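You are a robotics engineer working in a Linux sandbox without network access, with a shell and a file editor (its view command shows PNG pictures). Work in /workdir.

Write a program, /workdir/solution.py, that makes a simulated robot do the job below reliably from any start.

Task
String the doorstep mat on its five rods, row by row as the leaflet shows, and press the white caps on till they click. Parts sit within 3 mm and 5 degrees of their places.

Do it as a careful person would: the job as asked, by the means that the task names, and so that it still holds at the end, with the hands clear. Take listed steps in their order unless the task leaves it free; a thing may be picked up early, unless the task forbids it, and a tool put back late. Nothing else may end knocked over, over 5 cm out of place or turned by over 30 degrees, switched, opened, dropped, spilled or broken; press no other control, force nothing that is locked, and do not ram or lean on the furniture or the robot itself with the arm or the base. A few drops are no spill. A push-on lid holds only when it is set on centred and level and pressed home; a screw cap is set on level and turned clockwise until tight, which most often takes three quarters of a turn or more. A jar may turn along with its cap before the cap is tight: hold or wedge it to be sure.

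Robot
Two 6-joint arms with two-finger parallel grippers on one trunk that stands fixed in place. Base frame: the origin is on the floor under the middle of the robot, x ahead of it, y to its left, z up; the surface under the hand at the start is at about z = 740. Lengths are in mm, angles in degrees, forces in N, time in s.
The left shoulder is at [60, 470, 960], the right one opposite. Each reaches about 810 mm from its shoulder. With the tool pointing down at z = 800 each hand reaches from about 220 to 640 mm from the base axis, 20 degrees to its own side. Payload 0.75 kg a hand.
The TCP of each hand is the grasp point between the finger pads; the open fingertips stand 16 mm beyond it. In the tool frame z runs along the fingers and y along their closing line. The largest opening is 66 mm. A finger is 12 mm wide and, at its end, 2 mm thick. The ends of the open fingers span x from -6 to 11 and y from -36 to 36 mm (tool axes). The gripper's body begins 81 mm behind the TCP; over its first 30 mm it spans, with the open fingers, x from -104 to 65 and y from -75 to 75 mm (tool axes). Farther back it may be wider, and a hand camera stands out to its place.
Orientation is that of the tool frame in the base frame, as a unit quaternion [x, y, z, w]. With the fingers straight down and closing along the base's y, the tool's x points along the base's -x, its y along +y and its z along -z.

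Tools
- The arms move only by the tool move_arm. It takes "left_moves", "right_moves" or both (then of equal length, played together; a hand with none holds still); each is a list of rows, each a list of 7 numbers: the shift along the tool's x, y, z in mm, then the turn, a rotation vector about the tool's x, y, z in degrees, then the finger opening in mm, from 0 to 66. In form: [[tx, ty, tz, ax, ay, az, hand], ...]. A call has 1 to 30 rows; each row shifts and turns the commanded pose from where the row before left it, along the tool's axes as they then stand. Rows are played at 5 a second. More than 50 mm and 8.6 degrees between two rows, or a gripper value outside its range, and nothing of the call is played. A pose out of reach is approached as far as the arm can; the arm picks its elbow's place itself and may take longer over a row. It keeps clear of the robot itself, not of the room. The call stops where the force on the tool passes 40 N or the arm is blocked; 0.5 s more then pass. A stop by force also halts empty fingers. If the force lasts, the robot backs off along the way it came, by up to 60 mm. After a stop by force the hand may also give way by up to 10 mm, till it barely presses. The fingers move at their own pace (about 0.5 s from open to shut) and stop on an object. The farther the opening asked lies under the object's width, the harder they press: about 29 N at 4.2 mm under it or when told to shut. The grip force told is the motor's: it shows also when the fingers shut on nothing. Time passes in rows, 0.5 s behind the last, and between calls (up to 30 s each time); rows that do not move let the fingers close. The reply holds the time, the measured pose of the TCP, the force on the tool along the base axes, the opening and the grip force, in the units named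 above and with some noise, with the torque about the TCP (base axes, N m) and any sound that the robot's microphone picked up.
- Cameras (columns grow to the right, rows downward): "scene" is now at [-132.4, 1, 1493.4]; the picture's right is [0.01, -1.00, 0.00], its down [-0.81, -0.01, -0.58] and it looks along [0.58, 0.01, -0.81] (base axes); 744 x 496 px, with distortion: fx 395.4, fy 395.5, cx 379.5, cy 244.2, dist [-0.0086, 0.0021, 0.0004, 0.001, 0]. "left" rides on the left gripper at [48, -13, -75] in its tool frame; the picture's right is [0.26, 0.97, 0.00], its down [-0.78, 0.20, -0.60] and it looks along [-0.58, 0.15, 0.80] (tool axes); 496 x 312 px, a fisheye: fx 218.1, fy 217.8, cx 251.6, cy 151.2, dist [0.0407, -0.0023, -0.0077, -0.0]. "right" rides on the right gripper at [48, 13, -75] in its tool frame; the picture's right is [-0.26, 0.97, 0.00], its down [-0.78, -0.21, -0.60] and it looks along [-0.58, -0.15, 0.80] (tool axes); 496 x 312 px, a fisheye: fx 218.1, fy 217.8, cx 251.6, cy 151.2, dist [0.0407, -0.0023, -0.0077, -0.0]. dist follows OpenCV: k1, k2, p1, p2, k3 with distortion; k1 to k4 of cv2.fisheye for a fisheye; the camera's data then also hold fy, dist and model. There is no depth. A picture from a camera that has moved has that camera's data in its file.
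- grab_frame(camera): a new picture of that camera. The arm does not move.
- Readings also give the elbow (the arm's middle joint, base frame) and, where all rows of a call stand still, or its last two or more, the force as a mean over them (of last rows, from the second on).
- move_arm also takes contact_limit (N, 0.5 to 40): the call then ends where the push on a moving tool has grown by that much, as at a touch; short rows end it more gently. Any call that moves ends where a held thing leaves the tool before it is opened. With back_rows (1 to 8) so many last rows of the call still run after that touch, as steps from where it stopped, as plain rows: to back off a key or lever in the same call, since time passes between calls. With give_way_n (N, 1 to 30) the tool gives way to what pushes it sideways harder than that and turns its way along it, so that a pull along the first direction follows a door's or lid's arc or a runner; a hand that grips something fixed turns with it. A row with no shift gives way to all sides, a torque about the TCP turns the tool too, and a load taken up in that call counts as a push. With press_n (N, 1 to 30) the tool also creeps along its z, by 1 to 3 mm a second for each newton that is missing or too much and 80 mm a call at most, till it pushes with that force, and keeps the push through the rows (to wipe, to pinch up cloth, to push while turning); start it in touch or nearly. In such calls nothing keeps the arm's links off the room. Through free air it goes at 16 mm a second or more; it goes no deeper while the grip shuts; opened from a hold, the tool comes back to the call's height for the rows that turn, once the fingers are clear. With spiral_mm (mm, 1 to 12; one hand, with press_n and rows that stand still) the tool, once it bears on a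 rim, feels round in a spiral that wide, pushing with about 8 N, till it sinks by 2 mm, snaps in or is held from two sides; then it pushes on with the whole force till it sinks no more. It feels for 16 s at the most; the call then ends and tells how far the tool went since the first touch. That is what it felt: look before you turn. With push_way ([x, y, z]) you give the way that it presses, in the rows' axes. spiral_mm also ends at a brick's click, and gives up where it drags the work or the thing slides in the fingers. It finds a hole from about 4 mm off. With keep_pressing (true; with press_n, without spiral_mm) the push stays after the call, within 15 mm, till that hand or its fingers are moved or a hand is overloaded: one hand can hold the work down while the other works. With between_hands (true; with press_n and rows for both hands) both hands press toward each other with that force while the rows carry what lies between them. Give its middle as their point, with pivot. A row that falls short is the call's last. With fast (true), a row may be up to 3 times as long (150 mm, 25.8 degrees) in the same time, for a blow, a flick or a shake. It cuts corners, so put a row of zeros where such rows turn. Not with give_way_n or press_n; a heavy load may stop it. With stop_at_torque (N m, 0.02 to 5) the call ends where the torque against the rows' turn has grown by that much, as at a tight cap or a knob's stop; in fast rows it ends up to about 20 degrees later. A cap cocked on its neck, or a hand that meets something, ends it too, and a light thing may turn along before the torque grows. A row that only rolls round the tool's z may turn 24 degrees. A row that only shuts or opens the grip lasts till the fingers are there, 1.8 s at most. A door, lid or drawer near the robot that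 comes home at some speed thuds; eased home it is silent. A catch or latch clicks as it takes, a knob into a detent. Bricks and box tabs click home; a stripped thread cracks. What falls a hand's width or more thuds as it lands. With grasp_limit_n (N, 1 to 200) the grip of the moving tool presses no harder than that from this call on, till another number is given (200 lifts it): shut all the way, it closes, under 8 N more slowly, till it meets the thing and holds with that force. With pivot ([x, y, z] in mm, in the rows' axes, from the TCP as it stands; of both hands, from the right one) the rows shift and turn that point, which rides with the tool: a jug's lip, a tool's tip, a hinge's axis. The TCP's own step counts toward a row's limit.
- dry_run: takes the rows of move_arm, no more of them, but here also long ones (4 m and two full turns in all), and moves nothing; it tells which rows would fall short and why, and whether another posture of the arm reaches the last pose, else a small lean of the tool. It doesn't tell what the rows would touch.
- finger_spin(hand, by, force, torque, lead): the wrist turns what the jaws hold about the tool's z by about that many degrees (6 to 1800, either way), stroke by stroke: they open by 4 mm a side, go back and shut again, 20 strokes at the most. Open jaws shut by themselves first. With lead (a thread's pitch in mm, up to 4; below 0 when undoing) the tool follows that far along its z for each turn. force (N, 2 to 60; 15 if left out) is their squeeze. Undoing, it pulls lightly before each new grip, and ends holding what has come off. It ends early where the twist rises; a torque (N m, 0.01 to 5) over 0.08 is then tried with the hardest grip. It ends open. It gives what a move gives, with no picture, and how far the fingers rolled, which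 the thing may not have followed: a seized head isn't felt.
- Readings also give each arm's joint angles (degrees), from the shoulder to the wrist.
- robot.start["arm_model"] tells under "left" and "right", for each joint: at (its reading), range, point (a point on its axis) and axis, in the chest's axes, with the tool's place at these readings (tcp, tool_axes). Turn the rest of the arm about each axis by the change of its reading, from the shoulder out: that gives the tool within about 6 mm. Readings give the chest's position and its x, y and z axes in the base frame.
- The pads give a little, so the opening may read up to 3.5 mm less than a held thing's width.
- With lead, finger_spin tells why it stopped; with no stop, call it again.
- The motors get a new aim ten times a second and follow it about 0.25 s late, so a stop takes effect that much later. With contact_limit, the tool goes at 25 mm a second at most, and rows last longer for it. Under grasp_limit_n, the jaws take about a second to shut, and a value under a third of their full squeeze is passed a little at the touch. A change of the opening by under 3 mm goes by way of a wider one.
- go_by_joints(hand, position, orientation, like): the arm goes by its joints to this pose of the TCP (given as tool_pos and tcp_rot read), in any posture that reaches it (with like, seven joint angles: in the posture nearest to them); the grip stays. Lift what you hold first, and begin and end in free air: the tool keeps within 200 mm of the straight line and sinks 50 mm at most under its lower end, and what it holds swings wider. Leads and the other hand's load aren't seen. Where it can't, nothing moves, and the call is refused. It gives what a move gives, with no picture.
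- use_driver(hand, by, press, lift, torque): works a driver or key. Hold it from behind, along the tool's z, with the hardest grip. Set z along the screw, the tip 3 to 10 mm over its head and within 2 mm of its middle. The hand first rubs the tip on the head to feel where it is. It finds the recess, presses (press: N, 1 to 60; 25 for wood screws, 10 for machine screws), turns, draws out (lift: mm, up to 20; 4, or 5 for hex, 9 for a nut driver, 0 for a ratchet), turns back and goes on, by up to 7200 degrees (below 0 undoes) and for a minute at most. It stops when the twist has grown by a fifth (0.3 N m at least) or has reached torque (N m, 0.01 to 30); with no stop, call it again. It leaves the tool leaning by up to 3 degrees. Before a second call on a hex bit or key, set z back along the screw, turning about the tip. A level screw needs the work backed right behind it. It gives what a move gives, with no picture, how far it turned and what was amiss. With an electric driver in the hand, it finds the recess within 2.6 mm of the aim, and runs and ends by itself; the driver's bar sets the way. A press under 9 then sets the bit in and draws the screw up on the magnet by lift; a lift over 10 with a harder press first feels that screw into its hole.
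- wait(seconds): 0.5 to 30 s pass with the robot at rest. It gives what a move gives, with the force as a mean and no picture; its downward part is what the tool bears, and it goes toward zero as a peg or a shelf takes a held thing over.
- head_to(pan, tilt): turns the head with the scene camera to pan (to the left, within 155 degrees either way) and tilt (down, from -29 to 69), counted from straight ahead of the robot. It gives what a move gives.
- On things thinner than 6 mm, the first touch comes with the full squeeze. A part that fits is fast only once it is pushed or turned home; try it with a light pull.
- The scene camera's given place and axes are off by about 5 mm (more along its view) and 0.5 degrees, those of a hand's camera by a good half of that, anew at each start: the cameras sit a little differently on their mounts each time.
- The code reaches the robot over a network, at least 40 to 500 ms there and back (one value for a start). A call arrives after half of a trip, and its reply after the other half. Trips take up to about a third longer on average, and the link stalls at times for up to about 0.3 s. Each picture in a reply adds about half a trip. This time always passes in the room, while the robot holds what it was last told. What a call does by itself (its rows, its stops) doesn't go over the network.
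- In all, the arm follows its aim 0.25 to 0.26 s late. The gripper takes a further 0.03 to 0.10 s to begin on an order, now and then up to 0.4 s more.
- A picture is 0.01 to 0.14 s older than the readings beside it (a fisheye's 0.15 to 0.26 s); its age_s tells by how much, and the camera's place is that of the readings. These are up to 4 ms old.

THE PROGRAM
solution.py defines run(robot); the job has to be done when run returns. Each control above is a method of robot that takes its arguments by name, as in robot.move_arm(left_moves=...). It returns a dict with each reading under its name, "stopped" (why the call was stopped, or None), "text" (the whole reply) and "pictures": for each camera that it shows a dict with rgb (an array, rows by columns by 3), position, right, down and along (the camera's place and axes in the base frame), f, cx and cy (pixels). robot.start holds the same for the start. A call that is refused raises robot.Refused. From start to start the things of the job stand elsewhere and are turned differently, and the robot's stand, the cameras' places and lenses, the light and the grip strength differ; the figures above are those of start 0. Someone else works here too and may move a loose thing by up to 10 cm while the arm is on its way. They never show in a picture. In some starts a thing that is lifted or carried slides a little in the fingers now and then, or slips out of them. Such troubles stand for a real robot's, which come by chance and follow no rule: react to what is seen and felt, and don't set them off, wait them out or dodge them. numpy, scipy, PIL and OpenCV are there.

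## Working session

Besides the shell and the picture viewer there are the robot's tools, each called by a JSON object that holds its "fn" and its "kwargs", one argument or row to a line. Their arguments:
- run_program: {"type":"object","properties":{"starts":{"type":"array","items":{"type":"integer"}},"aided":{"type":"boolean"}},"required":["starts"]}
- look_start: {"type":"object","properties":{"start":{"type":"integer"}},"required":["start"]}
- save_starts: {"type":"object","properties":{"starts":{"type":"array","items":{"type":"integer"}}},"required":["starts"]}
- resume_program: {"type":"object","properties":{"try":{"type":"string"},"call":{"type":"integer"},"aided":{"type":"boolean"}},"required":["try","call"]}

Start 0 reads:
t: 0.0
left_tool_pos: [334.8, 115.4, 1023.9]
left_tcp_rot: [0.0, 1.0, 0.004, -0.003]
left_wrist_force: [0.0, 0.4, 0.4]
left_moment: [-0.04, -0.02, -0.04]
left_grip_width: 66.1
left_grasp_force: 0.0
left_joint angles: [52.2, 18.4, 0.0, 72.1, 0.0, 90.3, 52.2]
left_elbow: [153.1, 351.0, 1225.9]
right_tool_pos: [374.1, -186.2, 1008.5]
right_tcp_rot: [-0.001, 1.0, -0.004, -0.004]
right_wrist_force: [-1.5, -0.1, 0.4]
right_moment: [-0.01, -0.01, 0.0]
right_grip_width: 66.1
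right_grasp_force: 0.0
right_joint angles: [42.1, 13.4, 0.0, 82.3, 0.0, 85.0, 41.9]
right_elbow: [154.8, -385.0, 1237.8]
chest position: [-0.1, -0.1, 960.1]
chest axes: [[1.0, 0.0, 0.0], [0.0, 1.0, 0.0], [0.0, 0.0, 1.0]]
head pan, tilt: [0.7, 54.5]
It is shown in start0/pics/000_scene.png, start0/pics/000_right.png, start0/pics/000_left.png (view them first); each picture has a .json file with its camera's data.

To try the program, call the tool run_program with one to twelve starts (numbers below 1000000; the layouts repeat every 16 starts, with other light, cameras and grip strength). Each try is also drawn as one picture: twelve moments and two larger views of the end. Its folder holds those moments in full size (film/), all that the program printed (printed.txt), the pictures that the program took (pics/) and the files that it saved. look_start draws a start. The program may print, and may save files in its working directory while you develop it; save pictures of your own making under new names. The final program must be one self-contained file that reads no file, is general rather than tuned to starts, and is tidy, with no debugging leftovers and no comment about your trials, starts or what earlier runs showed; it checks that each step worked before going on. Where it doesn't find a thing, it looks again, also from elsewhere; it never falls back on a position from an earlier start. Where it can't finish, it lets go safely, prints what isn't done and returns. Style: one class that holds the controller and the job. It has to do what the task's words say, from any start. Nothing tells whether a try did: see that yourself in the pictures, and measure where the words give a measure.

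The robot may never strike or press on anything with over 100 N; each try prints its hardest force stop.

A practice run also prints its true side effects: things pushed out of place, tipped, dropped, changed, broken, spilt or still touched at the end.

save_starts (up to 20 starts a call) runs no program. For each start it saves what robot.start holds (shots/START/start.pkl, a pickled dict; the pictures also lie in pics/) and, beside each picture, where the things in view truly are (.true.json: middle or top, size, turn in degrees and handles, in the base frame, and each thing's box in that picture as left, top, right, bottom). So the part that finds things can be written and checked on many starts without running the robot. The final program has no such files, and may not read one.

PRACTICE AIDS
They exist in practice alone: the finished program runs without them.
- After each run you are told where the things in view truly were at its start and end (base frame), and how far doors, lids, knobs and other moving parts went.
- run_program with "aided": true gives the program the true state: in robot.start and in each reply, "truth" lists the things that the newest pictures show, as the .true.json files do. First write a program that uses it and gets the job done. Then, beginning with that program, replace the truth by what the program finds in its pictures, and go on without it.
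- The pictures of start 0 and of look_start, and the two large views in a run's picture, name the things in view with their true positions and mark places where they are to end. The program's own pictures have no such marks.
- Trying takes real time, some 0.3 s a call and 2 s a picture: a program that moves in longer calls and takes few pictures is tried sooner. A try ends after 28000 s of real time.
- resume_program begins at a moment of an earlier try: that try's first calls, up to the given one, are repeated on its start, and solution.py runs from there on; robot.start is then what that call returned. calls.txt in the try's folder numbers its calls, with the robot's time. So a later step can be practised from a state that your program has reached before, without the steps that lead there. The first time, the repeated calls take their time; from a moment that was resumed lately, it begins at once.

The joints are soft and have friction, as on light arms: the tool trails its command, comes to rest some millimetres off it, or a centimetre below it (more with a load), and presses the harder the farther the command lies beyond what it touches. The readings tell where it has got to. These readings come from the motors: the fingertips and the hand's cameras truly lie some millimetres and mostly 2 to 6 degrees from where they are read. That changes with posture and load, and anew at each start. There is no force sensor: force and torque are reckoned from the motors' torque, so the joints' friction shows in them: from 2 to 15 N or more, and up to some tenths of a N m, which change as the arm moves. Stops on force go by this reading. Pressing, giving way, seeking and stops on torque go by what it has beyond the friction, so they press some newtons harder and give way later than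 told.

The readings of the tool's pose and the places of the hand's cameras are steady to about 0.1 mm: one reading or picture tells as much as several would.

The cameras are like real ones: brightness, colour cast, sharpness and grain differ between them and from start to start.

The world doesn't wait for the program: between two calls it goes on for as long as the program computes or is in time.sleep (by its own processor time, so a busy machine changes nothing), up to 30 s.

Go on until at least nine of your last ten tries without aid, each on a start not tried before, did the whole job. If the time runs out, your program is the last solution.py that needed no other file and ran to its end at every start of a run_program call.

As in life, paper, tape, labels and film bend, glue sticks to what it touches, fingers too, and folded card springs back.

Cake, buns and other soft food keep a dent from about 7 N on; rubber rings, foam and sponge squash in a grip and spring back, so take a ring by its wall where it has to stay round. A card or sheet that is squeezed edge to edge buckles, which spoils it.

```bash
cd /workdir; ls -laR . | head -50; cat start0/pics/*.json; nproc; free -g; python3 -c "import cv2, scipy, numpy; print(cv2.__version__, scipy.__version__, numpy.__version__)"
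```

```text
.:
total 16
drwxr-xr-x  4 agent agent 4096 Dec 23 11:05 .
drwxr-xr-x 22 root  root  4096 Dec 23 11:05 ..
drwxr-xr-x  2 agent agent 4096 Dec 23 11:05 pics
drwxr-xr-x  3 agent agent 4096 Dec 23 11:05 start0

./pics:
total 8
drwxr-xr-x 2 agent agent 4096 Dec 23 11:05 .
drwxr-xr-x 4 agent agent 4096 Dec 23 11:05 ..

./start0:
total 12
drwxr-xr-x 3 agent agent 4096 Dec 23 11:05 .
drwxr-xr-x 4 agent agent 4096 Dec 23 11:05 ..
drwxr-xr-x 2 agent agent 4096 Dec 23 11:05 pics

./start0/pics:
total 1052
drwxr-xr-x 2 agent agent   4096 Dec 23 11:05 .
drwxr-xr-x 3 agent agent   4096 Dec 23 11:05 ..
-rw-r--r-- 1 agent agent    268 Jan  1  1970 000_left.json
-rw-r--r-- 1 agent agent 267919 Jan  1  1970 000_left.png
-rw-r--r-- 1 agent agent    270 Jan  1  1970 000_right.json
-rw-r--r-- 1 agent agent 262118 Jan  1  1970 000_right.png
-rw-r--r-- 1 agent agent    271 Jan  1  1970 000_scene.json
-rw-r--r-- 1 agent agent 523636 Jan  1  1970 000_scene.png
{"position": [287.7, 101.7, 1098.4], "right": [-0.2558, 0.9666, 0.0107], "down": [0.7806, 0.2, 0.5921], "along": [0.5702, 0.1598, -0.8058], "f": 218.1, "cx": 251.6, "cy": 151.2, "fy": 217.8, "dist": [0.0407, -0.0023, -0.0077, -0.0], "model": "fisheye", "age_s": 0.167}{"position": [325.9, -173.0, 1082.9], "right": [0.254, 0.9672, -0.011], "down": [0.782, -0.1986, 0.5909], "along": [0.5692, -0.1588, -0.8067], "f": 218.1, "cx": 251.6, "cy": 151.2, "fy": 217.8, "dist": [0.0407, -0.0023, -0.0077, -0.0], "model": "fisheye", "age_s": 0.21}{"position": [-132.4, 1.0, 1493.4], "right": [0.013, -0.9999, 0.0], "down": [-0.8141, -0.0106, -0.5806], "along": [0.5806, 0.0075, -0.8142], "f": 395.4, "cx": 379.5, "cy": 244.2, "fy": 395.5, "dist": [-0.0086, 0.0021, 0.0004, 0.001, 0], "model": "radial", "age_s": 0.028}2
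               total        used        free      shared  buff/cache   available
Mem:               3           0           3           0           0           3
Swap:              0           0           0
4.12.0 1.16.1 2.3.5
```

View /workdir/start0/pics/000_scene.png

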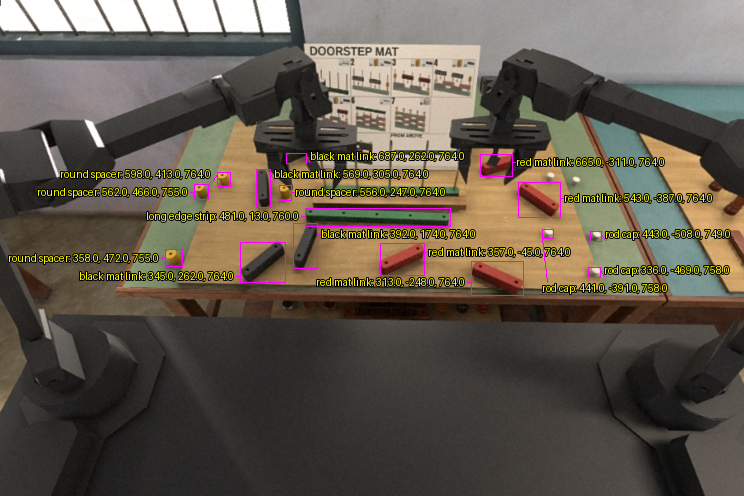

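View /workdir/start0/pics/000_right.png

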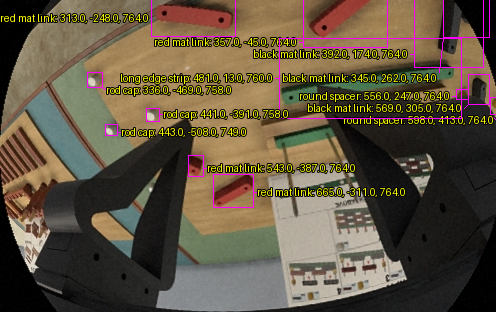

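View /workdir/start0/pics/000_left.png

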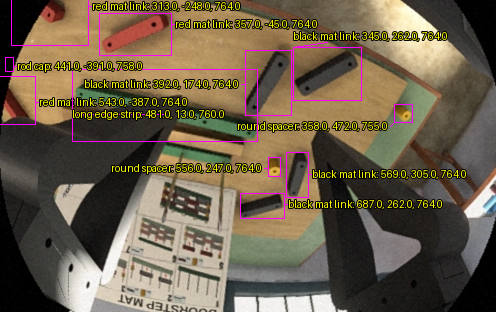

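{"fn": "save_starts", "kwargs": {
  "starts": [0,1,2,3,4,5,6,7,8,9,10,11,12,13,14,15]
}}

```text
shots/0: start.pkl, pics/000_scene.true.json, pics/000_right.true.json, pics/000_left.true.json
shots/1: start.pkl, pics/000_scene.true.json, pics/000_right.true.json, pics/000_left.true.json
shots/2: start.pkl, pics/000_scene.true.json, pics/000_right.true.json, pics/000_left.true.json
shots/3: start.pkl, pics/000_scene.true.json, pics/000_right.true.json, pics/000_left.true.json
shots/4: start.pkl, pics/000_scene.true.json, pics/000_right.true.json, pics/000_left.true.json
shots/5: start.pkl, pics/000_scene.true.json, pics/000_right.true.json, pics/000_left.true.json
shots/6: start.pkl, pics/000_scene.true.json, pics/000_right.true.json, pics/000_left.true.json
shots/7: start.pkl, pics/000_scene.true.json, pics/000_right.true.json, pics/000_left.true.json
shots/8: start.pkl, pics/000_scene.true.json, pics/000_right.true.json, pics/000_left.true.json
shots/9: start.pkl, pics/000_scene.true.json, pics/000_right.true.json, pics/000_left.true.json
shots/10: start.pkl, pics/000_scene.true.json, pics/000_right.true.json, pics/000_left.true.json
shots/11: start.pkl, pics/000_scene.true.json, pics/000_right.true.json, pics/000_left.true.json
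shots/12: start.pkl, pics/000_scene.true.json, pics/000_right.true.json, pics/000_left.true.json
shots/13: start.pkl, pics/000_scene.true.json, pics/000_right.true.json, pics/000_left.true.json
shots/14: start.pkl, pics/000_scene.true.json, pics/000_right.true.json, pics/000_left.true.json
shots/15: start.pkl, pics/000_scene.true.json, pics/000_right.true.json, pics/000_left.true.json
```

```bash
cd /workdir; ls -R shots/0; cat shots/0/pics/000_scene.true.json; echo; cat shots/0/pics/000_left.true.json; python3 -c "
import pickle
d=pickle.load(open('shots/0/start.pkl','rb'))
for k,v in d.items():
    if k=='pictures':
        for c,p in v.items():
            print(c,{a:(b if a!='rgb' else b.shape) for a,b in p.items()})
    else: print(k,repr(v))
"
```

```text
shots/0:
pics
start.pkl

shots/0/pics:
000_left.json
000_left.png
000_left.true.json
000_right.json
000_right.png
000_right.true.json
000_scene.json
000_scene.png
000_scene.true.json
{"time_s": 0.0, "things": [{"name": "black mat link", "centre": [392.0, 174.0, 764.0], "size": [106.0, 24.0, 30.0], "yaw": -12.0, "tilt": 0, "foot_top_z": [749.0, 779.0], "box": [293, 223, 317, 268]}, {"name": "black mat link", "centre": [345.0, 262.0, 764.0], "size": [106.0, 24.0, 30.0], "yaw": -40.0, "tilt": 0, "foot_top_z": [749.0, 779.0], "box": [240, 242, 285, 282]}, {"name": "round spacer", "centre": [358.0, 472.0, 755.0], "size": [24.0, 24.0, 30.0], "yaw": -46.0, "tilt": 0, "foot_top_z": [740.0, 770.0], "box": [165, 249, 182, 266]}, {"name": "red mat link", "centre": [313.0, -248.0, 764.0], "size": [106.0, 24.0, 30.0], "yaw": -118.0, "tilt": 0, "foot_top_z": [749.0, 779.0], "box": [471, 261, 523, 295]}, {"name": "red mat link", "centre": [665.0, -311.0, 764.0], "size": [106.0, 24.0, 30.0], "yaw": -67.0, "tilt": 0, "foot_top_z":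 [749.0, 779.0], "box": [480, 154, 512, 176]}, {"name": "round spacer", "centre": [556.0, 247.0, 764.0], "size": [24.0, 24.0, 30.0], "yaw": -109.0, "tilt": 0, "foot_top_z": [749.0, 779.0], "box": [279, 185, 291, 200]}, {"name": "black mat link", "centre": [569.0, 305.0, 764.0], "size": [106.0, 24.0, 30.0], "yaw": 13.0, "tilt": 0, "foot_top_z": [749.0, 779.0], "box": [256, 169, 270, 207]}, {"name": "black mat link", "centre": [687.0, 262.0, 764.0], "size": [106.0, 24.0, 30.0], "yaw": -53.0, "tilt": 0, "foot_top_z": [749.0, 779.0], "box": [286, 153, 306, 163]}, {"name": "round spacer", "centre": [562.0, 466.0, 755.0], "size": [24.0, 24.0, 30.0], "yaw": 136.0, "tilt": 0, "foot_top_z": [740.0, 770.0], "box": [194, 184, 208, 199]}, {"name": "red mat link", "centre": [357.0, -45.0, 764.0], "size": [106.0, 24.0, 30.0], "yaw": 119.0, "tilt": 0, "foot_top_z": [749.0, 779.0], "box": [380, 243, 424, 275]}, {"name": "red mat link", "centre": [543.0, -387.0, 764.0], "size": [106.0, 24.0, 30.0], "yaw": 42.0, "tilt": 0, "foot_top_z": [749.0, 779.0], "box": [518, 182, 560, 217]}, {"name": "round spacer", "centre": [598.0, 413.0, 764.0], "size": [24.0, 24.0, 30.0], "yaw": -80.0, "tilt": 0, "foot_top_z": [749.0, 779.0], "box": [217, 172, 230, 186]}, {"name": "long edge strip", "centre": [481.0, 13.0, 760.0], "size": [346.0, 24.0, 22.0], "yaw": 88.0, "tilt": 0, "foot_top_z": [749.0, 771.0], "box": [305, 208, 450, 226]}, {"name": "rod cap", "centre": [336.0, -469.0, 758.0], "size": [20.0, 20.0, 18.0], "yaw": -17.0, "tilt": 0, "foot_top_z": [749.0, 767.0], "box": [588, 267, 600, 277]}, {"name": "rod cap", "centre": [441.0, -391.0, 758.0], "size": [20.0, 20.0, 18.0], "yaw": 74.0, "tilt": 0, "foot_top_z": [749.0, 767.0], "box": [542, 229, 553, 238]}, {"name": "rod cap", "centre": [443.0, -508.0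, 749.0], "size": [20.0, 20.0, 18.0], "yaw": 115.0, "tilt": 0, "foot_top_z": [740.0, 758.0], "box": [590, 231, 601, 241]}]}
{"time_s": 0.0, "things": [{"name": "black mat link", "centre": [392.0, 174.0, 764.0], "size": [106.0, 24.0, 30.0], "yaw": -12.0, "tilt": 0, "foot_top_z": [749.0, 779.0], "box": [245, 50, 291, 115]}, {"name": "black mat link", "centre": [345.0, 262.0, 764.0], "size": [106.0, 24.0, 30.0], "yaw": -40.0, "tilt": 0, "foot_top_z": [749.0, 779.0], "box": [293, 47, 361, 100]}, {"name": "round spacer", "centre": [358.0, 472.0, 755.0], "size": [24.0, 24.0, 30.0], "yaw": -46.0, "tilt": 0, "foot_top_z": [740.0, 770.0], "box": [394, 104, 412, 122]}, {"name": "red mat link", "centre": [313.0, -248.0, 764.0], "size": [106.0, 24.0, 30.0], "yaw": -118.0, "tilt": 0, "foot_top_z": [749.0, 779.0], "box": [11, -42, 88, 45]}, {"name": "red mat link", "centre": [665.0, -311.0, 764.0], "size": [106.0, 24.0, 30.0], "yaw": -67.0, "tilt": 0, "foot_top_z": [749.0, 779.0]}, {"name": "round spacer", "centre": [556.0, 247.0, 764.0], "size": [24.0, 24.0, 30.0], "yaw": -109.0, "tilt": 0, "foot_top_z": [749.0, 779.0], "box": [268, 157, 280, 176]}, {"name": "black mat link", "centre": [569.0, 305.0, 764.0], "size": [106.0, 24.0, 30.0], "yaw": 13.0, "tilt": 0, "foot_top_z": [749.0, 779.0], "box": [286, 152, 308, 197]}, {"name": "black mat link", "centre": [687.0, 262.0, 764.0], "size": [106.0, 24.0, 30.0], "yaw": -53.0, "tilt": 0, "foot_top_z": [749.0, 779.0], "box": [240, 193, 284, 218]}, {"name": "round spacer", "centre": [562.0, 466.0, 755.0], "size": [24.0, 24.0, 30.0], "yaw": 136.0, "tilt": 0, "foot_top_z": [740.0, 770.0]}, {"name": "red mat link", "centre": [357.0, -45.0, 764.0], "size": [106.0, 24.0, 30.0], "yaw": 119.0, "tilt": 0, "foot_top_z": [749.0, 779.0], "box": [99, 13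, 171, 55]}, {"name": "red mat link", "centre": [543.0, -387.0, 764.0], "size": [106.0, 24.0, 30.0], "yaw": 42.0, "tilt": 0, "foot_top_z": [749.0, 779.0], "box": [-3, 76, 35, 124]}, {"name": "round spacer", "centre": [598.0, 413.0, 764.0], "size": [24.0, 24.0, 30.0], "yaw": -80.0, "tilt": 0, "foot_top_z": [749.0, 779.0]}, {"name": "long edge strip", "centre": [481.0, 13.0, 760.0], "size": [346.0, 24.0, 22.0], "yaw": 88.0, "tilt": 0, "foot_top_z": [749.0, 771.0], "box": [72, 69, 257, 141]}, {"name": "rod cap", "centre": [336.0, -469.0, 758.0], "size": [20.0, 20.0, 18.0], "yaw": -17.0, "tilt": 0, "foot_top_z": [749.0, 767.0]}, {"name": "rod cap", "centre": [441.0, -391.0, 758.0], "size": [20.0, 20.0, 18.0], "yaw": 74.0, "tilt": 0, "foot_top_z": [749.0, 767.0], "box": [5, 57, 13, 71]}, {"name": "rod cap", "centre": [443.0, -508.0, 749.0], "size": [20.0, 20.0, 18.0], "yaw": 115.0, "tilt": 0, "foot_top_z": [740.0, 758.0]}]}stopped None
text 't: 0.0\nleft_tool_pos: [334.8, 115.4, 1023.9]\nleft_tcp_rot: [0.0, 1.0, 0.004, -0.003]\nleft_wrist_force: [0.0, 0.4, 0.4]\nleft_moment: [-0.04, -0.02, -0.04]\nleft_grip_width: 66.1\nleft_grasp_force: 0.0\nleft_joint angles: [52.2, 18.4, 0.0, 72.1, 0.0, 90.3, 52.2]\nleft_elbow: [153.1, 351.0, 1225.9]\nright_tool_pos: [374.1, -186.2, 1008.5]\nright_tcp_rot: [-0.001, 1.0, -0.004, -0.004]\nright_wrist_force: [-1.5, -0.1, 0.4]\nright_moment: [-0.01, -0.01, 0.0]\nright_grip_width: 66.1\nright_grasp_force: 0.0\nright_joint angles: [42.1, 13.4, 0.0, 82.3, 0.0, 85.0, 41.9]\nright_elbow: [154.8, -385.0, 1237.8]\nchest position: [-0.1, -0.1, 960.1]\nchest axes: [[1.0, 0.0, 0.0], [0.0, 1.0, 0.0], [0.0, 0.0, 1.0]]\nhead pan, tilt: [0.7, 54.5]'
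t 0.0
left_tool_pos [334.8, 115.4, 1023.9]
left_tcp_rot [0.0, 1.0, 0.004, -0.003]
left_wrist_force [0.0, 0.4, 0.4]
left_moment [-0.04, -0.02, -0.04]
left_grip_width 66.1
left_grasp_force 0.0
left_joint angles [52.2, 18.4, 0.0, 72.1, 0.0, 90.3, 52.2]
left_elbow [153.1, 351.0, 1225.9]
right_tool_pos [374.1, -186.2, 1008.5]
right_tcp_rot [-0.001, 1.0, -0.004, -0.004]
right_wrist_force [-1.5, -0.1, 0.4]
right_moment [-0.01, -0.01, 0.0]
right_grip_width 66.1
right_grasp_force 0.0
right_joint angles [42.1, 13.4, 0.0, 82.3, 0.0, 85.0, 41.9]
right_elbow [154.8, -385.0, 1237.8]
chest position [-0.1, -0.1, 960.1]
chest axes [[1.0, 0.0, 0.0], [0.0, 1.0, 0.0], [0.0, 0.0, 1.0]]
head pan, tilt [0.7, 54.5]
scene {'position': array([-1.3240e+02,  1.0000e+00,  1.4934e+03]), 'right': array([ 0.013 , -0.9999,  0.    ]), 'down': array([-0.8141, -0.0106, -0.5806]), 'along': array([ 0.5806,  0.0075, -0.8142]), 'f': 395.4, 'cx': 379.5, 'cy': 244.2, 'fy': 395.5, 'dist': array([-0.0086,  0.0021,  0.0004,  0.001 ,  0.    ]), 'model': 'radial', 'age_s': 0.028, 'rgb': (496, 744, 3)}
right {'position': array([ 325.9, -173. , 1082.9]), 'right': array([ 0.254 ,  0.9672, -0.011 ]), 'down': array([ 0.782 , -0.1986,  0.5909]), 'along': array([ 0.5692, -0.1588, -0.8067]), 'f': 218.1, 'cx': 251.6, 'cy': 151.2, 'fy': 217.8, 'dist': array([ 0.0407, -0.0023, -0.0077, -0.    ]), 'model': 'fisheye', 'age_s': 0.21, 'rgb': (312, 496, 3)}
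left {'position': array([ 287.7,  101.7, 1098.4]), 'right': array([-0.2558,  0.9666,  0.0107]), 'down': array([0.7806, 0.2   , 0.5921]), 'along': array([ 0.5702,  0.1598, -0.8058]), 'f': 218.1, 'cx': 251.6, 'cy': 151.2, 'fy': 217.8, 'dist': array([ 0.0407, -0.0023, -0.0077, -0.    ]), 'model': 'fisheye', 'age_s': 0.167, 'rgb': (312, 496, 3)}
arm_model {'left': {'at': [52.23, 18.37, 0.0, 72.07, 0.04, 90.27, 52.15], 'range': [[-175.0, 175.0], [-104.0, 70.0], [0.0, 0.0], [2.0, 178.0], [-175.0, 175.0], [-105.0, 126.0], [-175.0, 175.0]], 'point': [[60.0, 470.0, -48.0], [60.0, 470.0, 0.0], [60.0, 470.0, 0.0], [152.5, 350.6, 266.0], [275.0, 192.5, 264.4], [336.3, 113.5, 263.7], [335.4, 114.5, 158.9]], 'axis': [[0.0, 0.0, -1.0], [0.7904, 0.6126, 0.0], [0.0, 0.0, 0.0], [0.7904, 0.6126, 0.0], [-0.6125, 0.7904, 0.0076], [0.7904, 0.6126, -0.0007], [0.0081, -0.0093, 0.9999]], 'slides': [False, False, False, False, False, False, False], 'tcp': [334.7, 115.4, 63.9], 'tool_axes': [[-1.0, 0.0004, 0.0073], [0.0005, 1.0, 0.0093], [-0.0073, 0.0093, -0.9999]]}, 'right': {'at': [42.08, 13.38, 0.0, 82.34, 0.02, 85.0, 41.94], 'range': [[-175.0, 175.0], [-104.0, 70.0], [0.0, 0.0], [2.0, 178.0], [-175.0, 175.0], [-105.0, 126.0], [-175.0, 175.0]], 'point': [[60.0, -470.0, -48.1], [60.0, -470.0, 0.0], [60.0, -470.0, 0.0], [154.5, -384.7, 278.1], [302.2, -251.3, 258.2], [376.1, -184.6, 248.2], [375.1, -185.5, 143.5]], 'axis': [[0.0, 0.0, 1.0], [-0.6702, 0.7422, 0.0], [0.0, 0.0, 0.0], [-0.6702, 0.7422, 0.0], [0.7385, 0.6668, -0.0996], [-0.6701, 0.7422, 0.0004], [-0.0095, -0.0081, -0.9999]], 'slides': [False, False, False, False, False, False, False], 'tcp': [374.2, -186.2, 48.5], 'tool_axes': [[-1.0, -0.0016, 0.0088], [-0.0017, 1.0, -0.008], [-0.0087, -0.0081, -0.9999]]}}
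```

```bash
cd /workdir; mkdir -p dev view; cat > dev/mont.py <<'EOF'
import sys, cv2, numpy as np
def mont(files, out, cols=2, scale=1.0, crop=None):
    ims=[]
    for f in files:
        im=cv2.imread(f) if isinstance(f,str) else f
        if crop: im=im[crop[1]:crop[3],crop[0]:crop[2]]
        im=cv2.resize(im,None,fx=scale,fy=scale,interpolation=cv2.INTER_CUBIC)
        ims.append(im)
    h=max(i.shape[0] for i in ims); w=max(i.shape[1] for i in ims)
    rows=(len(ims)+cols-1)//cols
    M=np.zeros((rows*h,cols*w,3),np.uint8)
    for k,im in enumerate(ims):
        M[(k//cols)*h:(k//cols)*h+im.shape[0],(k%cols)*w:(k%cols)*w+im.shape[1]]=im
    cv2.imwrite(out,M)
EOF
python3 -c "
import sys; sys.path.insert(0,'dev')
from mont import *
mont(['shots/%d/pics/000_scene.png'%i for i in range(8)],'view/m0.png',2,1.5,(110,20,660,320))
mont(['shots/%d/pics/000_scene.png'%i for i in range(8,16)],'view/m1.png',2,1.5,(110,20,660,320))
mont(['shots/0/pics/000_scene.png'],'view/m2.png',1,6,(280,30,500,240))
"
```

```text
(no output)
```

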